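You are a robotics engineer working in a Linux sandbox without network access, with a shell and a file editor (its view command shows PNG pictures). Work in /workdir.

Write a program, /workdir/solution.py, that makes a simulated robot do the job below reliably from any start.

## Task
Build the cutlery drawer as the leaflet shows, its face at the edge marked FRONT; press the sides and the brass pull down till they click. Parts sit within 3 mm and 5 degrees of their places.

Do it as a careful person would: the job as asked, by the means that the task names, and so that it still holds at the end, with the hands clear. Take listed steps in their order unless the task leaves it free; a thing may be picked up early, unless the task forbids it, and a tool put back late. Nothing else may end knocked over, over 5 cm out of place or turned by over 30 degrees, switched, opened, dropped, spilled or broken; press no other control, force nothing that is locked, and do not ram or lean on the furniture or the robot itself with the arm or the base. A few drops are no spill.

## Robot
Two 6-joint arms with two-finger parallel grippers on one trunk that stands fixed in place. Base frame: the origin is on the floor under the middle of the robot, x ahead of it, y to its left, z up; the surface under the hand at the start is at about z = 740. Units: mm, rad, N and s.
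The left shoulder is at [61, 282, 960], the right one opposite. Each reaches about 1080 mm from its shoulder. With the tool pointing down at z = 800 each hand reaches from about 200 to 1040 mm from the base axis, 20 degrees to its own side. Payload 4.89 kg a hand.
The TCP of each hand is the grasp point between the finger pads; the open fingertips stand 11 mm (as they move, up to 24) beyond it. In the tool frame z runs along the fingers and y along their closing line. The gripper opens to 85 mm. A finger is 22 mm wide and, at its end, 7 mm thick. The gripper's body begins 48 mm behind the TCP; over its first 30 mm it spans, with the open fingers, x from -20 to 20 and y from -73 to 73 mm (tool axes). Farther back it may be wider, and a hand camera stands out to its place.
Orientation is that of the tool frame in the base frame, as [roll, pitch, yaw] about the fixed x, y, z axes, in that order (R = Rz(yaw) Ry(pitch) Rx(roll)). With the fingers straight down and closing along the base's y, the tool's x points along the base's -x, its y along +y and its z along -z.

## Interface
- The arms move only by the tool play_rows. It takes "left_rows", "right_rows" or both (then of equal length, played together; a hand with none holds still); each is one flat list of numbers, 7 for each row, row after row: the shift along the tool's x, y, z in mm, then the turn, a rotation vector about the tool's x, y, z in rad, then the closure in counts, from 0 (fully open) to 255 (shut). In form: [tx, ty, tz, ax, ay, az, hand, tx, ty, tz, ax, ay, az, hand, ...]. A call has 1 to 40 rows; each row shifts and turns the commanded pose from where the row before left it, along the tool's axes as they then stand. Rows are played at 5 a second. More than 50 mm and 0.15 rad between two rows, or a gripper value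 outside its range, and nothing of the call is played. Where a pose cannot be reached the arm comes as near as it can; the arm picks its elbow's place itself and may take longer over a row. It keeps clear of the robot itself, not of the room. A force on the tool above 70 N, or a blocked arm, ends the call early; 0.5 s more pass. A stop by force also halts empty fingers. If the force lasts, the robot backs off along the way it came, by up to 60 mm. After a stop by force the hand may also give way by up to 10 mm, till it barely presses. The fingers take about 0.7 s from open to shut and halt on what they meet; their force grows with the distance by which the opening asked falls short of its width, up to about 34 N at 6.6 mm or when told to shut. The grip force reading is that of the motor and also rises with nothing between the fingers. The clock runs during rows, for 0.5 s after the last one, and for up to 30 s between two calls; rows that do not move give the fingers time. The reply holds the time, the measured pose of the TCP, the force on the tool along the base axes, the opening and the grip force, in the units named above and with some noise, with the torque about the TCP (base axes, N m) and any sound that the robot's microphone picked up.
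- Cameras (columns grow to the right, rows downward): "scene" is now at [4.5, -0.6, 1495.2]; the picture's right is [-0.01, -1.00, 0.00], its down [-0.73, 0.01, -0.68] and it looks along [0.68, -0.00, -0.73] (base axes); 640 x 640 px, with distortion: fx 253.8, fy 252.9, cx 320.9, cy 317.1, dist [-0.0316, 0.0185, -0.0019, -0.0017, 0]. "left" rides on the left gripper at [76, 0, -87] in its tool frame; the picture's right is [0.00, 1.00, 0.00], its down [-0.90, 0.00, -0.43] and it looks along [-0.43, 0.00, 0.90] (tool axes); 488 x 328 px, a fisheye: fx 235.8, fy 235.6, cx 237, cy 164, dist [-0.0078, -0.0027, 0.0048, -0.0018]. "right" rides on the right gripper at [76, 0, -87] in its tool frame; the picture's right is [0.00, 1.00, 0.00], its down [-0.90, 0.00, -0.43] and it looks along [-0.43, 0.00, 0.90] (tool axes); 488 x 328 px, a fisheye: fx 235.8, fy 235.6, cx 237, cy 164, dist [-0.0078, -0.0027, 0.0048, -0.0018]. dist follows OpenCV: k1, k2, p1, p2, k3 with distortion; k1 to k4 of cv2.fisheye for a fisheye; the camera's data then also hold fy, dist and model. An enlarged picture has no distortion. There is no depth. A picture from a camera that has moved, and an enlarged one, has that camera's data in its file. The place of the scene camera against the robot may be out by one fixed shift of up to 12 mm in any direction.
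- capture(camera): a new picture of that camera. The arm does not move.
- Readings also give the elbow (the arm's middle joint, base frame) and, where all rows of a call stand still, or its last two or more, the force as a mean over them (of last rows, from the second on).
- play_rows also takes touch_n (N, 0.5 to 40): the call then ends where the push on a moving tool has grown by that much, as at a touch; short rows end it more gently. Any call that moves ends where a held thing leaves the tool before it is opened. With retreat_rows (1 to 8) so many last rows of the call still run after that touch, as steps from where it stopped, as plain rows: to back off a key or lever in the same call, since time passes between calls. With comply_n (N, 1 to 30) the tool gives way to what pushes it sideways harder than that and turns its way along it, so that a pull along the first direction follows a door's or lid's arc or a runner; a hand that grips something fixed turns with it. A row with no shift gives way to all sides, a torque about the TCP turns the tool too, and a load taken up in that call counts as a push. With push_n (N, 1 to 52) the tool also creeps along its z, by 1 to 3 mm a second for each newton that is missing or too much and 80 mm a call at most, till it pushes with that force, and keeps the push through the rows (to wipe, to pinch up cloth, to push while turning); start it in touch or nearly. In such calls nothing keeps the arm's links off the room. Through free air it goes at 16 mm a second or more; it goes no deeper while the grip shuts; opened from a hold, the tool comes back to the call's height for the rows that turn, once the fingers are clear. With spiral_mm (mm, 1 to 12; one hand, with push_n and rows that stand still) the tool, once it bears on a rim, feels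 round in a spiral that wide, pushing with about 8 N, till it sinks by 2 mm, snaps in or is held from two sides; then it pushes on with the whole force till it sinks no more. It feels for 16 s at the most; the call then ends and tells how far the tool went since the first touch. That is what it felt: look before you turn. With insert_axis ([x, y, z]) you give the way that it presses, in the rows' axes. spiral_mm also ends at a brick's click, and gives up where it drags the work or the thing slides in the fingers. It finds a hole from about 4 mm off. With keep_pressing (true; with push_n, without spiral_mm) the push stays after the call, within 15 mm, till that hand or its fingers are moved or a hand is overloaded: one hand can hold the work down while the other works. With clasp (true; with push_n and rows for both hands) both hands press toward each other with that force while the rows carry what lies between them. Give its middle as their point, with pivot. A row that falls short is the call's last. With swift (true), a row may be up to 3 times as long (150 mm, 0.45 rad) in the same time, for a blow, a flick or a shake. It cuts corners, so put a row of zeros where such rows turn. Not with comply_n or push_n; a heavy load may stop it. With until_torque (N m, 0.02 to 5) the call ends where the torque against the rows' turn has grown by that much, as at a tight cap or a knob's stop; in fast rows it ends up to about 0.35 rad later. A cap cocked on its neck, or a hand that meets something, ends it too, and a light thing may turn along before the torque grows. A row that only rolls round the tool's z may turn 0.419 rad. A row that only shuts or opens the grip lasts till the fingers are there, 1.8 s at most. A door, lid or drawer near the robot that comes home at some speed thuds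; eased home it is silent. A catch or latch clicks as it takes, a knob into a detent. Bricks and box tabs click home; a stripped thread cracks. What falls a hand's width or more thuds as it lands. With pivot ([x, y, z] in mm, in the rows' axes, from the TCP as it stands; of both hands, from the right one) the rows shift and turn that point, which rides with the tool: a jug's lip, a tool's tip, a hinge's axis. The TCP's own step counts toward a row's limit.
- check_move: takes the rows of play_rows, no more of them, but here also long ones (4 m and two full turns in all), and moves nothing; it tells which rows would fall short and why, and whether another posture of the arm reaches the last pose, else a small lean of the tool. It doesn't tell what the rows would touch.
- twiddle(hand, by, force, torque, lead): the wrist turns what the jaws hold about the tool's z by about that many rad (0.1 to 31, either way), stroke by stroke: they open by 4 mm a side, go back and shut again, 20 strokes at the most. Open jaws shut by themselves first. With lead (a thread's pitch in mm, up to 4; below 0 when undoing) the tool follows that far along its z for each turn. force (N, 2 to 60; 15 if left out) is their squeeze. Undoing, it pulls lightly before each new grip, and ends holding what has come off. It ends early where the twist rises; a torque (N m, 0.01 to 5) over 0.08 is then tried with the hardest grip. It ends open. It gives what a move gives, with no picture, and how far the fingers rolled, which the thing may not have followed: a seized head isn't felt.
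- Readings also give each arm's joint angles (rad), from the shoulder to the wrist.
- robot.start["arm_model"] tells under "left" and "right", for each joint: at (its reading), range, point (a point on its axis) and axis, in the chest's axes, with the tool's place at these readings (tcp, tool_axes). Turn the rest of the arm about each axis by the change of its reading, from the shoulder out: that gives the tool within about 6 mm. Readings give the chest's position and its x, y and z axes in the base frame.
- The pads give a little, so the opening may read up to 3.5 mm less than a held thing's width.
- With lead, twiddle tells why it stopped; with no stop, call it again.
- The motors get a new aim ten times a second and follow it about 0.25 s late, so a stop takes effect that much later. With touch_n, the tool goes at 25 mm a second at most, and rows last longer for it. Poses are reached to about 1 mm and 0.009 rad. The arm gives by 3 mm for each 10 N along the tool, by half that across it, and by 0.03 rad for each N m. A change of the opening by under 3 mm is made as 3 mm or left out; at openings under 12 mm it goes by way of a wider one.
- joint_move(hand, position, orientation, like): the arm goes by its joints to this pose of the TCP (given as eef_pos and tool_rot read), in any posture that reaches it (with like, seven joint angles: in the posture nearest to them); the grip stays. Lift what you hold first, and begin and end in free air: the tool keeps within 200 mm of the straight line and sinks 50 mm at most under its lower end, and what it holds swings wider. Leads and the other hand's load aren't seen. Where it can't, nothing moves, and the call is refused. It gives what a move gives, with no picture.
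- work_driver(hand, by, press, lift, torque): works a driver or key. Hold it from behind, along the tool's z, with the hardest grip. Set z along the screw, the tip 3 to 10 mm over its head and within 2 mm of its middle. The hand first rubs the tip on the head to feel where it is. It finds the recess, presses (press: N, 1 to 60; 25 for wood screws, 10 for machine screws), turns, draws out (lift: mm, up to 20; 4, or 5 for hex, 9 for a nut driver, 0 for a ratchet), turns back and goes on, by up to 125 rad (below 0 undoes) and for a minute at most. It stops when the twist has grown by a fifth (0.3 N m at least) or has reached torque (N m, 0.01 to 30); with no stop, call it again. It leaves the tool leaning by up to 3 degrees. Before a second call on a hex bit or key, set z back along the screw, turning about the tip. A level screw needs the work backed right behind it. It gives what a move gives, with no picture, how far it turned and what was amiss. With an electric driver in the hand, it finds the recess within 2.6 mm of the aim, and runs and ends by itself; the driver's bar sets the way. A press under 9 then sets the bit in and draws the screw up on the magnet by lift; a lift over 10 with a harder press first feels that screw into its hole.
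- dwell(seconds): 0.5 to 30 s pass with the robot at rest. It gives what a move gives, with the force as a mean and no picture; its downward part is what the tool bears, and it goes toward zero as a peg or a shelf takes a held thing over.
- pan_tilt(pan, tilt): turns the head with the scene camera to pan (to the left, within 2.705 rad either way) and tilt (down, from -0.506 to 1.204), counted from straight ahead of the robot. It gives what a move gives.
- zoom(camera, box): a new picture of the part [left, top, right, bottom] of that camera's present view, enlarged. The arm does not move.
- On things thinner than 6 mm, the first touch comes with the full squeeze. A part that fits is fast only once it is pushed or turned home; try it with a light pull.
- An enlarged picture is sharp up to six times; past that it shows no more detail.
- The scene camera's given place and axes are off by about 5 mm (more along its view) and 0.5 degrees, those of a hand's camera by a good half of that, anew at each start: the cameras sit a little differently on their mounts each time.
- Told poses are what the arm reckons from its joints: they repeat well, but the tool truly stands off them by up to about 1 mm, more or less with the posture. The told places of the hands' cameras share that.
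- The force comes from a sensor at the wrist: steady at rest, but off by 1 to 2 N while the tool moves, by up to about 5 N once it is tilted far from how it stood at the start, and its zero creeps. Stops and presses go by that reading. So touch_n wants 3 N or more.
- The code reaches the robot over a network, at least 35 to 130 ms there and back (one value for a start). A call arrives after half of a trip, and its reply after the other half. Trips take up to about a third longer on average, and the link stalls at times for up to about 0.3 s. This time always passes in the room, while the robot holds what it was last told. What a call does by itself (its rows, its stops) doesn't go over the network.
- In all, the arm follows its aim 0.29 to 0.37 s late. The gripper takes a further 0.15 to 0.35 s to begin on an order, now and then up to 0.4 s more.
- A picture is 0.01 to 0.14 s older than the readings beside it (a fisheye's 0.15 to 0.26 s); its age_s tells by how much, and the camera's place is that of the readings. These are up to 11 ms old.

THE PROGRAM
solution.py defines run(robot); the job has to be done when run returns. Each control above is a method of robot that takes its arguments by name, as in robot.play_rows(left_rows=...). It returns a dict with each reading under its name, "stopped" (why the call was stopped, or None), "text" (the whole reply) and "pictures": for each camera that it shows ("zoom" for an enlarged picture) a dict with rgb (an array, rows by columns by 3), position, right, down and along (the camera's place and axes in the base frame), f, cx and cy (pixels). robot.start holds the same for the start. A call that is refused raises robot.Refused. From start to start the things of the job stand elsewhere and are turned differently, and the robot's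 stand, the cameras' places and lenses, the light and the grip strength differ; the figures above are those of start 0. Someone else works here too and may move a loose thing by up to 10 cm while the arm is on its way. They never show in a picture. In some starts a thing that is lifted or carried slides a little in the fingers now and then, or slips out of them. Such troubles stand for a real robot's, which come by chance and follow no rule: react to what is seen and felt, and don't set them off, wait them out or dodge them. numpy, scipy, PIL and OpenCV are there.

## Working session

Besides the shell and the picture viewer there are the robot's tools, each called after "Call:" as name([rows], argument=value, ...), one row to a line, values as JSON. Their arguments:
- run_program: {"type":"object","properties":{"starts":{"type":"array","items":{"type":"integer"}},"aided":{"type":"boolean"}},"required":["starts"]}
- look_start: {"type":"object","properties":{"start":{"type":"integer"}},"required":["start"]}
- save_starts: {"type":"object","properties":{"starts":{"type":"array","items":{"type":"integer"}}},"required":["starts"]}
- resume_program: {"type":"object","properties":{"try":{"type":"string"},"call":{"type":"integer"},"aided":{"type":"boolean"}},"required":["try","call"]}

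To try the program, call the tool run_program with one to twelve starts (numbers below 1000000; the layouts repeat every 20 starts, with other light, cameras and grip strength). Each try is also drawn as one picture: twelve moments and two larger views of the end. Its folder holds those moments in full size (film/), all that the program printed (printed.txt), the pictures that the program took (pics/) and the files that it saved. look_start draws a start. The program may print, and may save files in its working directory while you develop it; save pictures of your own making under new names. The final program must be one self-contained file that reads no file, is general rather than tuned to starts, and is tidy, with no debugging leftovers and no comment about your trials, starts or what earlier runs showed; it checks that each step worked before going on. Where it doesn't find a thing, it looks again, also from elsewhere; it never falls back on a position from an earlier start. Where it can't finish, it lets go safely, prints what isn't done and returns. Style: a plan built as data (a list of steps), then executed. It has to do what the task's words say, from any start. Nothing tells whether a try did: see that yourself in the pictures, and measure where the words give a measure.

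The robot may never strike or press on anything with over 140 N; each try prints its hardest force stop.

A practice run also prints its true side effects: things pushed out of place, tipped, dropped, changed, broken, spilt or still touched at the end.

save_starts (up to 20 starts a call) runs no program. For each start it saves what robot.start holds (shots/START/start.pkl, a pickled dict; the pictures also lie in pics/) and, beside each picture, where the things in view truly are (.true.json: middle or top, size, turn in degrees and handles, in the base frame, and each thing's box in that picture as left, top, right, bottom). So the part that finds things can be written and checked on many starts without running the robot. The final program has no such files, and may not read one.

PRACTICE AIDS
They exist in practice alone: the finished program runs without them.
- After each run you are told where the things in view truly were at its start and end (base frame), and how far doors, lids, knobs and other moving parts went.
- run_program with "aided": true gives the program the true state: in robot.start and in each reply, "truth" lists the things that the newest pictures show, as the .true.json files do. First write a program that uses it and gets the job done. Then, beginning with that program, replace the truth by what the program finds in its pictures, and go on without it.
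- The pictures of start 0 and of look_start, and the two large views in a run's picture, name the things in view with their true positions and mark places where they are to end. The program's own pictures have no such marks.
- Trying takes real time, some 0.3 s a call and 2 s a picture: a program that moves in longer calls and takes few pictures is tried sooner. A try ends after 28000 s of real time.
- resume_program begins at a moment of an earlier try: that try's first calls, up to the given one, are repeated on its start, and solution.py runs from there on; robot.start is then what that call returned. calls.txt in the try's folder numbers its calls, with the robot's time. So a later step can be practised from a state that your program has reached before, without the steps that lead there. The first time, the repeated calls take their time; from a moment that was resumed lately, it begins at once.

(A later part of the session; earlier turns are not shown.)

```bash
cd /workdir && cat src/70_planning.py src/75_cell.py
```

```text
# ---------------------------------------------------------------------------------------------
# Planning of grasps, ways and places
# ---------------------------------------------------------------------------------------------

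WIDEST_GRASP = 70.0
GRASP_DEPTHS = (32.0, 24.0, 17.0, 13.5)
GRASP_TILTS = (0.0, -0.17, 0.17, -0.35, 0.35, -0.52, 0.52, -0.7, 0.7)
GRASP_OFFSETS = (0.0, -20.0, 20.0, -40.0, 40.0, -70.0, 70.0)
TRAVEL_MARGIN = 20.0


@dataclass
class Grasp:
    """The tool's pose in the part's frame, the width held and the opening to come with."""
    tool: np.ndarray
    width: float
    opening: int
    cost: float


@lru_cache(maxsize=None)
def grasps(name, axis, sign):
    """The grasps that come at the shape along one of its axes, the firmest first."""
    shape, found = SHAPES[name], []
    inward = sign * np.eye(3)[axis]
    for centre, half in zip(shape.holds.centres, shape.holds.halves):
        deepest = 2 * half[axis] - 2
        depths = sorted({min(depth, deepest) for depth in GRASP_DEPTHS})
        for closing, flip in itertools.product({0, 1, 2} - {axis}, (1, -1)):
            width, across = 2 * half[closing], flip * np.eye(3)[closing]
            along = np.cross(across, inward)
            frame = np.eye(4)
            frame[:3] = np.column_stack([along, across, inward, centre - half[axis] * inward])
            for depth, tilt, offset in itertools.product(depths, GRASP_TILTS, GRASP_OFFSETS):
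                if width > WIDEST_GRASP or abs(offset) > max(abs(half @ along) - 25, 0):
                    continue
                tip = shift(offset + depth / 2 * np.tan(tilt), 0, depth - 11 * abs(np.sin(tilt)))
                tool = frame @ tip @ spin(Y, tilt) @ shift(z=-tip_reach(width))
                cost = (6 * abs(tilt) + abs(offset) / 14 + (depths[-1] - depth) / 7
                        + abs(centre @ across) / 20)
                found.append(Grasp(tool, width, int(width + (18 if width > 15 else 14)), cost))
                found.append(Grasp(tool, width, int(width + 8), cost + 1.5))
    return sorted(found, key=lambda grasp: grasp.cost)


def grasps_from_above(part):
    axis = int(np.abs(part.pose[2, :3]).argmax())
    return grasps(part.name, axis, -np.sign(part.pose[2, axis]))


def raised(pose, height):
    return shift(z=height) @ pose


def clearance(boxes, obstacles):
    return min(boxes.gap(obstacles), boxes.lowest() - TABLE)


def free_height(boxes, obstacles, margin):
    """How far the boxes have to rise to be clear of the obstacles."""
    return next((height for height in np.arange(margin, 200.0, 2.0)
                 if boxes.at(shift(z=height)).gap(obstacles) >= margin), 200.0)


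def holder(arms, part):
    return next((arm for arm in arms if arm.load is part), None)


class Spot:
    """A pose at which a part is to be taken or let go, with the obstacles there."""

    def __init__(self, shape, pose, obstacles):
        self.pose, self.own, self.obstacles = pose, shape.boxes.at(pose), obstacles
        self.lift = free_height(self.own, obstacles, 6.0) + 12

    def cost(self, arm, grasp):
        """What it costs the arm to use this grasp here; infinite if it can't."""
        tool, strain = self.pose @ grasp.tool, 0.0
        for pose in (tool, raised(tool, self.lift), tool @ shift(z=-60)):
            posture = arm.posture(pose)
            strain = max(strain, posture.strain)
            if tool[2, 2] > -0.7 or not posture.easy:
                return np.inf
        gripper = gripper_boxes(grasp.opening)
        if (gripper.at(tool).gap(self.own) < 1
                or gripper_boxes(round(grasp.width)).at(tool).lowest() < TABLE + 1):
            return np.inf
        hand = joined(gripper.at(tool @ shift(z=-back)) for back in (0, 20, 45))
        room = (hand + arm.posture(tool).boxes().grown(12)).gap(self.obstacles, 6.0)
        return strain + max(0, 6 - room) / 2 if room > 1.2 else np.inf


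@dataclass
class Transfer:
    """Which arm holds a part, how, and the pose at which it takes it or lets go of it."""
    arm: Arm
    grasp: Grasp
    goal: np.ndarray
    cost: float


def ways_to_hold(arms, obstacles, part):
    """The ways to take the part where it is, the firmest first; or the way it is held."""
    arm = holder(arms, part)
    if arm:
        yield Transfer(arm, replace(arm.grasp, tool=inverse(arm.hold), cost=0.0), part.pose, 0.0)
        return
    spot = Spot(part.shape, part.pose, obstacles)
    for grasp, arm in itertools.product(grasps_from_above(part), arms):
        cost = grasp.cost + spot.cost(arm, grasp)
        if np.isfinite(cost):
            yield Transfer(arm, grasp, part.pose, cost)


def ways_to_seat(arms, obstacles, name, goal):
    """The ways to hold a part at its goal, or at a pose that is alike."""
    for turn in SHAPES[name].symmetries:
        yield from ways_to_hold(arms, obstacles, Part(name, goal @ turn))


def plan_transfer(arms, world, part, goal, holds=None):
    """The best way to take the part to the goal, or to a pose that is alike; or None."""
    obstacles = world.obstacles(without=[part])
    spots = [Spot(part.shape, goal @ turn, obstacles) for turn in part.shape.symmetries]
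    best = Transfer(None, None, None, np.inf)
    for hold in ways_to_hold(arms, obstacles, part) if holds is None else holds:
        arm, grasp = hold.arm, hold.grasp
        if grasp.cost > best.cost:
            break
        for spot in spots:
            turns = [arm.posture(pose @ grasp.tool).turn for pose in (part.pose, spot.pose)]
            cost = hold.cost + spot.cost(arm, grasp) + 0.15 * abs(turns[1] - turns[0])
            if cost < best.cost:
                best = Transfer(arm, grasp, spot.pose, cost)
    return best if best.arm else None


def varied(holds, count):
    """The best of the holds, but only one for each place and slant of a hand."""
    chosen = {}
    for hold in sorted(holds, key=lambda hold: hold.cost):
        tool = hold.grasp.tool
        mark = *np.rint(tool[:3, :3].ravel() * 2), *np.rint(tool[:3, 3] @ tool[:3, :2] / 15)
        chosen.setdefault((hold.arm.side, *mark), hold)
    return list(chosen.values())[:count]


def plan_meeting(world, part, giver, taker):
    """A pose of the part above the table at which both hands can hold it; None if there is none."""
    tools = giver.grasp.tool, taker.grasp.tool
    across = unit(carry(tools[1], -240 * Z) - carry(tools[0], -240 * Z))
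    down = tools[0][:3, 2] + tools[1][:3, 2] - 0.1 * tools[0][:3, 0]
    ahead = unit(np.cross(down, across))
    frame = np.eye(4)
    frame[:3, :3] = np.column_stack([ahead, across, np.cross(ahead, across)])
    facing = spin(Z, np.pi * (giver.arm.sign > 0)) @ inverse(frame)
    obstacles = world.obstacles(without=[part])
    leans = sorted(itertools.product((0, -0.4, 0.4), (0, -0.4, 0.4), (0, -0.4, 0.4, -0.8, 0.8)),
                   key=np.linalg.norm)
    for height, lean, ahead in itertools.product((140, 190, 250), leans, (170, 90)):
        pose = make_pose((world.table[0, 0] + ahead, 0, TABLE + height), lean) @ facing
        sides = []
        for hold in (giver, taker):
            poses = [pose @ hold.grasp.tool @ shift(z=-back) for back in (0, 110)]
            postures = [hold.arm.posture(tool) for tool in poses]
            if all(posture.easy and posture.strain < 0.5 for posture in postures):
                sides.append((joined(gripper_boxes(hold.grasp.opening).at(tool) for tool in poses),
                              joined(posture.boxes() for posture in postures)))
        if len(sides) == 2 and sides[0][1].gap(sides[1][1]) > 30 and clearance(
                joined([*sides[0], *sides[1], part.shape.boxes.at(pose)]), obstacles) > 30:
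            return pose
    return None


def plan_handover(arms, world, part, goal):
    """How one hand takes the part, where it passes it on, and how the other seats it; or None."""
    obstacles = world.obstacles(without=[part])
    pairs = itertools.product(varied(ways_to_hold(arms, obstacles, part), 60),
                              varied(ways_to_seat(arms, obstacles, part.name, goal), 60))
    tried = 0
    for giver, taker in sorted(pairs, key=lambda pair: pair[0].cost + pair[1].cost):
        hands = (joined(gripper_boxes(hold.grasp.opening).at(hold.grasp.tool @ shift(z=-back))
                        for back in (0, 25, 50)) for hold in (giver, taker))
        if giver.arm is not taker.arm and tried < 30 and Boxes.gap(*hands, 13.0) > 12:
            meeting, tried = plan_meeting(world, part, giver, taker), tried + 1
            if meeting is not None:
                return giver, meeting, taker
    return None


def finished_drawer(steps):
    return SHAPES["bottom"].boxes + joined(SHAPES[step.part].boxes.at(step.seat) for step in steps)


def reach_to_spare(arm, name, pose, lift):
    """The arm's spare reach with the tool pointing down at the part's top, lifted."""
    return arm.posture(look_down(pose[:3, 3] + (SHAPES[name].half[2] + lift) * Z)).spare


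def swept(boxes, start, goal):
    """The boxes at several points of a straight push from the start to the goal."""
    return joined(boxes.at(moved_to(start, place))
                  for place in np.linspace(start[:3, 3], goal[:3, 3], 5))


def in_the_way(world, site, steps):
    """The loose parts that would hinder the bottom's way to the site or the work there."""
    path = swept(world.bottom.shape.boxes, world.bottom.pose, site)
    drawer = finished_drawer(steps).at(site)
    return [part for part in world.loose if not world.racked(part)
            and (part.boxes().gap(path) < 12 or part.boxes().gap(drawer, 80) < 50)]


def rehearse(arms, world, site, steps):
    """The cost of all transfers with the bottom at the site."""
    world, total = world.imagined(), 0.0
    for part in in_the_way(world, site, steps):
        part.pose = None
    world.set_drawer(site)
    for step in steps:
        part, goal = world.next_part(step.part), site @ step.seat
        if not any(ways_to_seat(arms, world.obstacles(without=[part]), part.name, goal)):
            total += 100
        elif part.pose is not None:
            transfer = plan_transfer(arms, world, part, goal)
            total += min(transfer.cost if transfer else np.inf, 20 if world.racked(part) else 8)
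        part.pose, part.seat = goal, step.seat
    return total


def plan_site(arms, world, steps):
    """Where on the table the arms can best build the drawer."""
    start, finished, bottom = world.bottom.pose, finished_drawer(steps), world.bottom.shape.boxes
    movable = [part for part in world.loose if not world.racked(part)]
    fixed = world.obstacles(without=[world.bottom, *movable])
    room = min(bottom.at(start).gap(fixed) - 2, 10)
    fetchers = {part.name: [arm for arm in arms if reach_to_spare(arm, part.name, part.pose, 0) > 0]
                for part in world.loose if part not in movable}
    options = []
    for dx, dy in itertools.product(range(0, -300, -12), range(-120, 121, 20)):
        site = shift(dx, dy) @ start
        overhang = world.table[0, 0] - bottom.at(site).corners()[..., 0].min()
        if (dx or dy) and (overhang > 15 or swept(bottom, start, site).gap(fixed) < room):
            continue
        spares = np.array([max(reach_to_spare(arm, step.part, site @ step.seat, 70)
                               for arm in fetchers.get(step.part) or arms) for step in steps])
        cost = (np.sum(np.maximum(25 - spares, 0) ** 2) / 600 + max(0, overhang + 10) / 12
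                + max(0, 40 - finished.at(site).gap(fixed)) / 8 + np.hypot(dx, dy) / 100
                + 2 * bool(dx or dy) + 3 * len(in_the_way(world, site, steps)))
        options.append((cost, site))
    options.sort(key=lambda option: option[0])
    best, least = start, np.inf
    for cost, site in options[:40:2]:
        if cost > options[0][0] + (least - 20) / 4 + 1:
            break
        total = cost + rehearse(arms, world, site, steps)
        if total < least:
            best, least = site, total
    return best


def plan_parking(arms, world, part, keep_clear, onward=None):
    """A transfer that sets the part down, as it stands, at a free spot; if an onward goal is
    given, at one from which it can be taken there."""
    obstacles = world.obstacles(without=[part])
    holds = varied(ways_to_hold(arms, obstacles, part), 40)
    holds.sort(key=lambda hold: hold.grasp.cost)
    arm = holder(arms, part)
    rest = moved_to(squared(POINT_DOWN @ arm.hold if arm else part.pose), (0, 0, 0))
    rest = spin(Z, heading(part.pose) - heading(rest)) @ rest
    rest = raised(rest, TABLE - part.shape.boxes.at(rest).lowest())
    topples = part.shape.hull.at(rest).lowest() > TABLE + 1
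    if not holds or (topples and onward is not None):
        return None
    spots = [(np.hypot(x - part.pose[0, 3], y - part.pose[1, 3]) + 30 * abs(turn)
              + 2 * max(0, min(np.hypot(x - arm.base[0], y - arm.base[1]) for arm in arms) - 750),
              x, y, turn)
             for x, y, turn in itertools.product(range(440, 960, 25), range(-700, 701, 35),
                                                 np.arange(-3, 5) * np.pi / 4)]

    def leads_on(pose):
        holds_there = ways_to_hold(arms, obstacles, Part(part.name, pose))
        return plan_transfer(arms, world, part, onward, holds_there) is not None

    taken = obstacles + keep_clear
    for margin in (65.0, 40.0, 25.0):
        poses = (shift(x, y) @ spin(Z, turn) @ rest for _, x, y, turn in sorted(spots))
        free = (pose for pose in poses for boxes in [part.shape.hull.at(pose)]
                if world.on_table(boxes, 25) and boxes.gap(taken, margin) == margin)
        for pose in itertools.islice(free, 0, 180, 3):
            transfer = plan_transfer(arms, world, part, pose, holds)
            if transfer and (onward is None or leads_on(transfer.goal)):
                return transfer
    return None


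def toward_base(arm, place):
    return unit((arm.base - place) * (1, 1, 0))


def leaning_out(arm, place, lean, turn, aside=0.0):
    """The tool at a place, pointing down but for leans away from the arm's base and aside."""
    outward = -toward_base(arm, place)
    tool = look_down((0, 0, 0), np.arctan2(outward[1], outward[0]) + turn)
    return moved_to(make_pose(turn=lean * np.cross(outward, Z) + aside * outward) @ tool, place)


def viewpoint(arm, target, distance, turn, obstacles):
    """A pose of the tool, well above the table, from which its camera looks at the target."""
    for lean in np.arange(0, 0.85, 0.05):
        pose = leaning_out(arm, target, lean, turn)
        pose = moved_to(pose, 2 * target - carry(pose @ CAMERA_MOUNT, distance * Z))
        pose = raised(pose, max(0, TABLE + 150 - pose[2, 3]))
        if arm.posture(pose).easy and gripper_boxes(FULL_OPENING).at(pose).gap(obstacles) > 25:
            return pose
    return None


def plan_fingertip(arms, places, obstacles):
    """An arm and a pose that sets its shut fingertips on the first of the places, with room to
    carry them on to the others; None if there is none."""
    options = []
    for arm, lean, aside, turn in itertools.product(
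            arms, np.arange(7) / 10, (0, -0.3, 0.3), np.arange(-4, 5) / 2):
        pose = leaning_out(arm, places[0], lean, turn, aside) @ shift(z=-tip_reach(0))
        poses = [shift(*(place - places[0])) @ pose for place in places]
        postures = [arm.posture(raised(pose, height)) for pose in poses for height in (-15, 30)]
        if all(posture.easy for posture in postures):
            hand = joined(gripper_boxes(0).at(raised(pose, 8)) for pose in poses)
            room = (hand + postures[0].boxes().grown(8)).gap(obstacles, 6.0)
            cost = (8 * np.hypot(lean, aside) + max(posture.strain for posture in postures) - room
                    + 0.1 * abs(postures[0].turn - arm.posture(arm.pose).turn)
                    + np.linalg.norm(arm.pose[:3, 3] - places[0]) / 400)
            options += [(cost, arm, pose)] if room > 0 else []
    return min(options, key=lambda option: option[0])[1:] if options else None


def top_of(part):
    """The middle of the part's upper face."""
    return part.pose[:3, 3] + part.shape.half[np.abs(part.pose[2, :3]).argmax()] * Z


def plan_drag(arms, world, part):
    """A shift over the table that brings a part to where it is easier to take; or None."""
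    obstacles, boxes, options = world.obstacles(without=[part]), part.shape.hull, []
    room = min(part.boxes().gap(obstacles) - 1, 12)
    for angle, length in itertools.product(np.arange(12) * np.pi / 6, (50, 90, 140)):
        way = length * spin(Z, angle)[:3, 0]
        goal = shift(*way) @ part.pose
        path = swept(boxes, part.pose, goal)
        if world.on_table(boxes.at(goal), 25) and path.gap(obstacles) >= room:
            holds = ways_to_hold(arms, obstacles.grown(8), Part(part.name, goal))
            cost = min((hold.cost for hold in itertools.islice(holds, 8)), default=np.inf)
            options.append((cost + length / 100, way))
    top = top_of(part)
    return next((way for cost, way in sorted(options, key=lambda option: option[0])
                 if np.isfinite(cost) and plan_fingertip(arms, [top, top + way], obstacles)), None)


def within_reach(arm, pose):
    """The pose, drawn toward the arm's base till the arm reaches it."""
    for distance in range(0, 400, 10):
        nearer = shift(*(distance * toward_base(arm, pose[:3, 3]))) @ pose
        if arm.posture(nearer).spare > 8:
            return nearer
    return pose


def plan_route(arm, start, goal, moving, obstacles):
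    """Poses to go through to the goal, low but clear of the obstacles.  The moving boxes are
    those of the gripper and its load, in the tool frame."""
    ends = [(end[:3, 3], max(clearance(moving.at(end), obstacles), 0)) for end in (start, goal)]

    def free(pose):
        posture = arm.posture(pose)
        wanted = min(gap - 1 + max(0, np.linalg.norm(pose[:3, 3] - place) - 60) / 4
                     for place, gap in ends)
        return (posture.feasible and posture.boxes().gap(obstacles) > 10
                and clearance(moving.at(pose), obstacles) >= min(wanted, TRAVEL_MARGIN))

    def passable(corners):
        ways = (arm.way(first, second, 25.0, 0.12) for first, second in zip(corners, corners[1:]))
        return all(free(pose) for way in ways for pose in way)

    def routes():
        yield [goal]
        heights = np.arange(min(start[2, 3], goal[2, 3]), 1150, 12.0)
        overheads = [[within_reach(arm, raised(end, max(0, height - end[2, 3])))
                      for end in (start, goal)] for height in heights]
        for first, last in overheads:
            way = arm.way(first, last)
            middle = way[len(way) // 2]
            yield [first, last, goal]
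            yield [first, shift(*(100 * toward_base(arm, middle[:3, 3]))) @ middle, last, goal]
        random = np.random.default_rng(0)
        for first, last in random.choice(overheads + [[start, goal]], 150):
            turned, moved = random.choice([first, *arm.way(first, last)], 2)
            detour = moved_to(turned, moved[:3, 3] + random.uniform((-200, -200, 0), 200))
            yield [first, detour, last, goal]

    route = next((corners for corners in routes() if passable([start, *corners])), None)
    if route is None:
        raise Setback(f"the {arm.side} hand has no clear way")
    return route


# ---------------------------------------------------------------------------------------------
# The robot in its surroundings
# ---------------------------------------------------------------------------------------------

HAND_MOUNT = (1.8, 1.8, 4.5, 0.004, 0.004, 0.004)
SCENE_MOUNT = (10.0, 10.0, 12.0, 0.01, 0.01, 0.01)
HAND_DRIFT = (0.3, 0.4, 0.6, 0.001, 0.001, 0.001)
SCENE_DRIFT = (1.5, 1.5, 2.0, 0.0005, 0.0005, 0.002)
REST_PLACE = np.array([420.0, 680.0, 1030.0])


def surroundings(place, radius):
    return place + radius * np.array([X, -X, Y, -Y])


class Cell:
    """The arms, the cameras and what is known of the table."""

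    def __init__(self, robot, names):
        self.link, self.world = Link(robot), World(names)
        self.arms = [Arm(self.link, side) for side in HANDS]
        self.mounts = {side: Estimate(np.eye(4), HAND_MOUNT) for side in HANDS}
        self.mounts["scene"] = Estimate(np.eye(4), SCENE_MOUNT)
        self.overview = self.picture(robot.start["pictures"]["scene"], "scene")

    @property
    def clicked(self):
        """Whether a part that isn't counted as built in yet has clicked home."""
        return self.link.latched > sum(bool(part.shape.catches) for part in self.world.built)

    def other(self, arm):
        return self.arms[1 - self.arms.index(arm)]

    def picture(self, data, camera):
        arms = joined(arm.boxes(JOINT_CAPS) for arm in self.arms)
        return Picture(data, self.mounts[camera], arms)

    def capture(self, arm):
        reply = self.link.call("capture", camera=arm.side)
        return self.picture(reply["pictures"][arm.side], arm.side)

    def zoom(self, camera, view, points):
        """An enlarged picture of the part of the camera's view that shows the points."""
        pixels = view.project(points)
        low, high = pixels.min(0), pixels.max(0)
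        size = np.clip((high - low).max() + 6, view.size.max() / 7, view.size.min())
        corner = np.clip((low + high - size) / 2, 0, view.size - size)
        box = [int(value) for value in (*corner, *(corner + size))]
        reply = self.link.call("zoom", camera=camera, box=box)
        return self.picture(reply["pictures"]["zoom"], camera)

    def from_afar(self, place, radius):
        """The scene camera's picture of what lies within the radius of a place."""
        return self.zoom("scene", self.overview, surroundings(place, radius))

    def close_ups(self, arm, part, from_afar=()):
        """The hand's picture of the part, enlarged too if that is small.  Where the scene camera's
        picture of some parts is added, both cameras get mounts that may be fitted to agree."""
        pictures = [self.capture(arm)]
        corners = part.shape.hull.at(part.pose).grown(12).corners()[0]
        if np.ptp(pictures[0].project(corners), axis=0).max() < 220:
            pictures.append(self.zoom(arm.side, pictures[0], corners))
        if from_afar:
            mount = Estimate(self.mounts[arm.side].pose, HAND_DRIFT)
            for picture in pictures:
                picture.mount = mount
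            corners = joined(each.boxes() for each in from_afar).grown(15).corners()
            pictures.append(self.zoom("scene", self.overview, corners.reshape(-1, 3)))
            pictures[-1].mount = Estimate(self.mounts["scene"].pose, SCENE_DRIFT)
        return pictures

    def travel(self, arm, goal):
        """Move the arm, with its load, clear of all that is known."""
        obstacles = self.world.obstacles(without=[arm.load]) + self.other(arm).boxes()
        arm.move(*plan_route(arm, arm.aim, goal, arm.moving(), obstacles))

    def rest(self, arm):
        """Take the arm out of the way."""
        pose = look_down(REST_PLACE * (1, arm.sign, 1))
        if np.linalg.norm(arm.pose[:3, 3] - pose[:3, 3]) > 20:
            self.travel(arm, pose)

    def engage(self, arm):
        """Leave the table to this arm."""
        self.rest(self.other(arm))

    def view(self, arm, target, distance, turn=0.0):
        """A picture of the target by the arm's camera, or None if the arm can't get there."""
        pose = viewpoint(arm, target, distance, turn, self.world.obstacles())
        if pose is None:
            return None
        self.engage(arm)
        self.travel(arm, pose)
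        if not arm.load:
            arm.set_opening(FULL_OPENING)
        return self.capture(arm)

    def nearest(self, place):
        """The arms, first the one that is at work or else nearer to the place."""
        return sorted(self.arms, key=lambda arm: (not arm.load, np.linalg.norm(arm.base - place)))
```

```bash
cd /workdir && cat src/80_survey.py
```

```text
# ---------------------------------------------------------------------------------------------
# Finding things
# ---------------------------------------------------------------------------------------------

SURE, LIKELY, DOUBTFUL = 0.72, 0.6, 0.48
FLOATING = (12.0, 12.0, 12.0, 0.01, 0.01, 0.06)
CLOSE = (4.0, 4.0, 2.0, 0.03, 0.03, 0.04)
STANDING = (6.0, 6.0, 0.05, 0.002, 0.002, 0.06)
SLIDING = (5.0, 5.0, 0.3, 0.001, 0.001, 0.03)
POSTURE_ERROR = (0.7, 0.7, 0.6, 0.0005, 0.0005, 0.001)
SEARCH_ORDER = ("inner front", "back", "face", "till", "right side", "left side", "cross divider",
                "long divider", "short divider", "pull")


def usual_rests(name):
    """How the part stands on the table or in a rack."""
    half = SHAPES[name].half
    return [shift(z=TABLE + floor + half[2]) for floor in (0, RACK_FLOOR)[:1 + (half[1] < 10)]]


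def odd_rests(name, floors):
    """How the thing may lie or lean, rolled about its length, at these heights above the table."""
    shape = SHAPES[name]
    rolls = np.arange(4 if len(shape.symmetries) > 2 else 8) * np.pi / 4
    return [shift(z=TABLE + floor - shape.boxes.at(spin(X, roll)).lowest()) @ spin(X, roll)
            for roll in rolls for floor in floors]


def rivals(world, part):
    """The names of the parts, not yet found, that this one may be taken for."""
    return [other.name for other in world.parts
            if other.pose is None and other.name == LOOKALIKES.get(part.name)]


def search(world, part, pictures, rests, spread, region):
    """The best finding of the part in a region of the table, or None."""
    known = world.solids(without=[part]).grown(1.5)
    poses = candidates(pictures, part.shape, rests, spread, known, region, 6)
    return identify(part.name, poses, pictures, spread, known, rivals(world, part))


def search_upright(world, part, pictures, region):
    return search(world, part, pictures, usual_rests(part.name), RESTING, region)


def search_fallen(world, part, pictures, region, floors=(4,)):
    return search(world, part, pictures, odd_rests(part.name, floors), LEANING, region)


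def accept(part, finding, least):
    if finding and finding.score >= least:
        part.pose = upright(part.shape, settled(part.shape, finding.pose))
    return part.pose is not None


def tiles(cell):
    """Enlarged pictures of the whole table."""
    (front, right), (_, left) = cell.world.table
    return [cell.from_afar(np.array([front + 270, y, TABLE]), 280)
            for y in np.linspace(right + 190, left - 190, 5)]


def sweep(cell):
    """Pictures from the hands, of one piece of the table after the other."""
    for x, y in ((780, 350), (780, -350), (1000, -380), (1000, 380), (560, 400), (560, 0),
                 (560, -400), (950, 0), (850, -600), (850, 600)):
        place = np.array([x, y, TABLE])
        picture = cell.view(cell.nearest(place)[0], place, 330)
        if picture:
            yield picture


def ink(picture, pose, known):
    """The shares of print and of hidden spots on the strip where the word FRONT would be."""
    points = carry(pose, np.mgrid[-70:70:1.0, -105:-65:1.0, 6:7].transpose(1, 2, 3, 0)[:, :, 0])
    pixels = picture.project(points)
    hidden = (known + picture.arms.grown(4)).hide(picture.eye, points.reshape(-1, 3))
    seen = picture.shows(pixels) & ~hidden.reshape(points.shape[:2])
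    light = picture.sample(picture.smooth.mean(2), pixels)
    ground = cv2.morphologyEx(light, cv2.MORPH_CLOSE, np.ones((11, 11), np.uint8))
    return np.mean(seen & (light < 0.87 * ground)), np.mean(~seen)


def turn_to_front(world, pictures):
    """Turn the bottom's frame so that the printed edge is its front; returns whether the print
    itself was seen."""
    known = world.solids(without=[world.bottom]).grown(5)
    poses = [world.bottom.pose, end_for_end(world.bottom.pose)]
    shares = np.array([np.mean([ink(picture, pose, known) for picture in pictures], 0)
                       for pose in poses])
    world.bottom.pose = poses[np.argmax(shares @ (1, 0.01))]
    return shares[:, 0].max() > 0.015


def calibrate(cell, far_pictures):
    """Find the bottom, and on it how the cameras sit on their mounts.  Returns the pictures."""
    world, bottom = cell.world, cell.world.bottom
    finding = search(world, bottom, far_pictures, usual_rests("bottom"), FLOATING, world.table)
    if not accept(bottom, finding, 0.3):
        raise Setback("the drawer's bottom isn't to be seen")
    place = np.r_[bottom.pose[:2, 3], TABLE + bottom.shape.half[2]]
    bottom.pose = shift(*place) @ spin(Z, heading(bottom.pose))
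    pictures = []
    for arm in cell.arms:
        for distance, turn in ((330, -0.3), (280, -1.4), (250, 0.9)):
            pictures.append(cell.view(arm, place, distance, arm.sign * turn))
    pictures = [picture for picture in pictures if picture]
    estimate = Estimate(bottom.pose, (15, 15, 0.3, 0.001, 0.001, 0.05))
    near, far = ([Sighting(picture, bottom.shape, estimate, Boxes()) for picture in group]
                 for group in (pictures, far_pictures))
    mounts = [cell.mounts[side] for side in HANDS]
    fit(near, [estimate], (30, 15, 8))
    fit(near, [estimate, *mounts], (8, 4, 2))
    for sighting in near:
        sighting.estimate = Estimate(estimate.pose, POSTURE_ERROR)
    fit(near, [*(sighting.estimate for sighting in near), *mounts], (4, 2, 1))
    fit(far, [cell.mounts["scene"]], (30, 15, 8, 4, 2, 1))
    if judge(pictures, bottom.shape, estimate.pose, Boxes()).score < 0.3:
        raise Setback("the hands' cameras don't show the drawer's bottom where it seemed to be")
    bottom.pose = estimate.pose
    return pictures


def find_leaflet(world, picture):
    """The leaflet leans away from the robot; find where its white foot meets the table."""
    half = world.leaflet.shape.half
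    rest = shift(z=TABLE + 6) @ spin(X, -0.62) @ shift(z=half[2])
    rim = np.array([(x, 0, -1) for x in np.linspace(-1, 1, 12)]
                   + [(x, 0, z) for x in (-1, 1) for z in np.linspace(-0.9, -0.5, 4)])
    turns = np.array([spin(Z, yaw - np.pi / 2) @ rest for yaw in np.linspace(-0.3, 0.3, 13)])
    (front, right), (rear, left) = world.table
    places = np.mgrid[front + 200:rear:10, right + 250:left - 250:15, 0:1].reshape(3, -1).T
    rates = np.zeros((len(turns), len(places)))
    for (colour, margin), (row, turn) in itertools.product((("white", -8), ("table", 12)),
                                                           enumerate(turns)):
        pixels = picture.project(places[:, None] + carry(turn, rim * (half + margin)))
        rates[row] += picture.sample(np.uint8(picture.colours[colour]), pixels).mean(1)
    row, column = np.unravel_index(rates.argmax(), rates.shape)
    pose = shift(*places[column]) @ turns[row]
    finding = refine([picture], world.leaflet.shape, pose, RESTING, Boxes(), (12, 6))
    world.leaflet.pose = finding.pose


def sunk(world, part, pictures, above):
    """The finding of the part somewhere straight under a pose, or None."""
    known = world.solids(without=[part])
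    poses = (raised(squared(above), -drop) for drop in range(0, 200, 5))
    poses = itertools.takewhile(
        lambda pose: clearance(part.shape.boxes.at(pose), known.grown(-3)) > -3, poses)
    poses = sorted(poses, key=lambda pose: -judge(pictures, part.shape, pose, known).score)
    return identify(part.name, poses[:3], pictures, LEANING, known, rivals(world, part))


def search_around(world, part, pictures, near):
    """The best finding of a part that stands, or has fallen, near a pose; or None."""
    region, drawer = world.around(near[:3, 3], 260), world.drawer().boxes.at(world.bottom.pose)
    by_drawer = len(world.built) > 1 and part.shape.hull.at(near).gap(drawer, 150) < 150
    floors = (4, 22, 57, 80) if by_drawer else (4, 22)
    findings = [sunk(world, part, pictures, near), search_upright(world, part, pictures, region),
                search_fallen(world, part, pictures, region, floors)]
    log('   found', [f and (round(f.score, 2), round(f.merit)) for f in findings])
    return likeliest(findings)


def look_for(cell, part, near):
    """Look for a part near a pose, from more and more sides and each time at the best finding
    so far; returns whether it was found."""
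    place, pictures = np.r_[near[:2, 3], TABLE + 20], []
    for choice, turn, least in ((0, 0.0, SURE), (0, 1.3, LIKELY), (1, 0.0, LIKELY),
                                (0, -1.3, DOUBTFUL)):
        arm = cell.nearest(place)[choice]
        picture = cell.view(arm, place, 300, turn)
        if picture:
            close_by = surroundings(place, part.shape.half[0] + 90)
            pictures += [picture, cell.zoom(arm.side, picture, close_by),
                         cell.from_afar(place, 260)]
            finding = search_around(cell.world, part, pictures, near)
            if finding and finding.score > 0.4:
                in_view = np.linalg.norm(finding.pose[:3, 3] - place) < 100
                if accept(part, finding, least if in_view else SURE):
                    return True
                place = finding.pose[:3, 3]
    return False


def find_parts(cell, pictures):
    """Find the missing parts, the plainest first.  What is unsure is looked at from close by."""
    world, more = cell.world, sweep(cell)

    def missing():
        return [part for name in SEARCH_ORDER for part in world.parts
                if part.name == name and part.pose is None]

    for count in (2, 4, 4):
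        pictures = pictures + list(itertools.islice(more, count if missing() else 0))
        for part in missing():
            accept(part, search_upright(world, part, pictures, world.table), SURE)
        for part in missing():
            finding = search_upright(world, part, pictures, world.table)
            if not accept(part, finding, SURE):
                finding = likeliest([finding, search_fallen(world, part, pictures, world.table)])
                if finding and not accept(part, finding, SURE) and finding.score > 0.4:
                    look_for(cell, part, finding.pose)


def rack_goes_on(slot, pictures, known):
    """Whether the pictures show the long edges of a rack at this slot."""
    along = slot.axes[0][:, 0]
    points = slot.centres[0] + RACK_HEIGHT / 2 * Z + np.outer(np.linspace(-50, 50, 12), along)
    edges = Edges(points, np.tile(along, (12, 1)), np.tile(20 * Z, (12, 2, 1)), np.zeros(12, bool))
    clarities = [picture.match(seen, 10)[2] for picture in pictures
                 for seen in [picture.visible(edges, known)] if len(seen.points)]
    return len(clarities) > 0 and np.concatenate(clarities).mean() > 0.6


def map_racks(world, pictures):
    """Note the racks under the parts, with their empty slots."""
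    known = world.solids().grown(12)
    for slot in (rack_slot(part.shape, part.pose) for part in world.loose):
        if not len(slot) or slot.gap(world.bottom.boxes()) < -5:
            continue
        world.racks += slot
        for step in (-20 * slot.axes[0][:, 1], 20 * slot.axes[0][:, 1]):
            beyond = (slot.at(shift(*(count * step))) for count in range(1, 6))
            world.racks += joined(itertools.takewhile(
                lambda empty: rack_goes_on(empty, pictures, known), beyond))


def map_table(world, pictures):
    """Note how far the table's top reaches."""
    xs, ys = np.arange(300.0, 1400.0, 10.0), np.arange(-950.0, 951.0, 10.0)
    spots = np.stack(np.meshgrid(xs, ys, [TABLE], indexing="ij"), -1)[:, :, 0]
    bare = np.zeros(spots.shape[:2], np.uint8)
    for picture in pictures:
        pixels = picture.project(spots)
        bare |= picture.shows(pixels) & picture.sample(np.uint8(picture.colours["table"]), pixels)
    bare = cv2.morphologyEx(bare, cv2.MORPH_OPEN, np.ones((4, 4), np.uint8))
    labels = cv2.connectedComponents(bare)[1]
    top = (labels > 0) & (np.bincount(labels.ravel())[labels] > 400)
    rows, columns = xs[top.sum(1) > 15], ys[top.sum(0) > 12]
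    if min(len(rows), len(columns)) < 40:
        raise Setback("the table isn't to be seen")
    world.table = np.array([[rows[0] + 22, columns[0]], [rows[-1], columns[-1]]])


def survey(cell):
    """Find everything on the table."""
    world = cell.world
    for arm in cell.arms:
        cell.rest(arm)
    whole = cell.from_afar(np.array([750.0, 0.0, TABLE]), 760)
    map_table(world, [whole])
    far_pictures = tiles(cell)
    near_pictures = calibrate(cell, far_pictures)
    map_table(world, [whole])
    find_leaflet(world, whole)
    find_parts(cell, far_pictures + near_pictures[::3])
    turn_to_front(world, near_pictures)
    map_racks(world, far_pictures)


def find(cell, part):
    """Find a part that isn't where it was: first near there, then anywhere."""
    if part.last_pose is None or not look_for(cell, part, part.last_pose):
        for arm in cell.arms:
            cell.rest(arm)
        find_parts(cell, tiles(cell))
    if part.pose is None:
        raise Setback(f"the {part.name} isn't to be seen")


def find_lost(cell):
    for part in cell.world.parts:
        if part.pose is None and part.last_pose is not None:
            find(cell, part)


def confirm(world, part, pictures, earlier=()):
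    """Measure a loose part from close by, and make sure that it is what and where it was."""
    twins = [other for other in world.loose if other.name == LOOKALIKES.get(part.name)]
    known, before = world.solids(without=[part]).grown(1.5), part.pose
    names = [twin.name for twin in twins]
    starts = (before, CLOSE), (settled(part.shape, squared(before)), STANDING)
    finding, square = (identify(part.name, [pose], [*earlier, *pictures], spread, known, names)
                       for pose, spread in starts)
    if square and (not finding or square.score > finding.score - 0.05):
        finding = square
    log('   scores', finding and (round(finding.score, 2), round(judge(pictures, part.shape, finding.pose, known).score, 2)))
    if not finding or judge(pictures, part.shape, finding.pose, known).score < 0.42:
        for unsure in [part] + ([] if finding else twins):
            unsure.lose()
        raise Setback(f"the {part.name} isn't where it was")
    part.pose = nearest_alike(part.shape, settled(part.shape, finding.pose), before)
    if apart(part.shape, part.pose, before) > 12:
        raise Setback(f"the {part.name} stands otherwise than it seemed")


def lying(pose):
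    """The bottom's pose, laid flat on the table."""
    return shift(*pose[:2, 3], TABLE + SHAPES["bottom"].half[2]) @ spin(Z, heading(pose))


def measure_drawer(world, pictures):
    """Fit the drawer, as far as it is built, to the pictures; search them if it has moved.
    Returns its sightings."""
    shape, before = world.drawer(), lying(world.bottom.pose)
    known = world.solids(without=world.built).grown(3)
    finding = refine(pictures, shape, before, SLIDING, known, (5.0, 2.5, 1.2, 0.8))
    if finding.score < SURE:
        poses = candidates(pictures, shape, usual_rests("bottom"), RESTING, known,
                           world.around(before[:3, 3], 330), 4)
        poses = [lying(nearest_alike(shape, pose, before)) for pose in poses]
        poses += [before @ shift(*way) for way in 12 * np.array([X, -X, Y, -Y])]
        finding = max([finding] + [refine(pictures, shape, pose, SLIDING, known) for pose in poses],
                      key=lambda found: found.score)
    log('   drawer %.2f' % finding.score)
    close_by = judge(pictures[:1], shape, finding.pose, known)
    world.drawer_doubted = max(finding.score, close_by.score) < 0.4
    if world.drawer_doubted:
        raise Setback("the drawer isn't where it was")
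    world.set_drawer(lying(finding.pose))
    estimate = Estimate(world.bottom.pose, SLIDING)
    return [Sighting(picture, shape, estimate, known) for picture in pictures]


def look_at_drawer(cell):
    """Measure the drawer from above, or from afar if no hand gets there; returns the pictures."""
    place = cell.world.bottom.pose[:3, 3]
    views = (cell.view(arm, place, 290) for arm in cell.nearest(place))
    pictures = [next(filter(None, views), None) or cell.from_afar(place, 300)]
    measure_drawer(cell.world, pictures)
    return pictures


def measure_part(world, part, pictures, pivot, spread, rounds, drawer):
    """Fit the part, in each round from the best of several changes about the pivot, and then
    together with the drawer's sightings and the cameras' mounts.  Returns how well the pictures
    bear it out."""
    known, best = world.solids(without=[part]).grown(0.5), part.pose
    for changes in rounds:
        fits = []
        for change in changes:
            estimate = Estimate(pivot @ change @ inverse(pivot) @ best, spread, pivot)
            sightings = [Sighting(picture, part.shape, estimate, known) for picture in pictures]
            fit(sightings, [estimate])
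            score = judge(pictures, part.shape, estimate.pose, known).score
            fits.append((score - apart(part.shape, estimate.pose, part.pose) / 800, sightings))
        rating, sightings = max(fits, key=lambda fitted: fitted[0])
        best = sightings[0].estimate.pose
    unknowns = [estimate for sighting in sightings + drawer
                for estimate in (sighting.estimate, sighting.picture.mount)]
    fit(sightings + drawer, list(dict.fromkeys(unknowns)), (1.5, 0.8))
    part.pose = sightings[0].estimate.pose
    if drawer:
        world.set_drawer(level(drawer[0].estimate.pose))
    return rating
```

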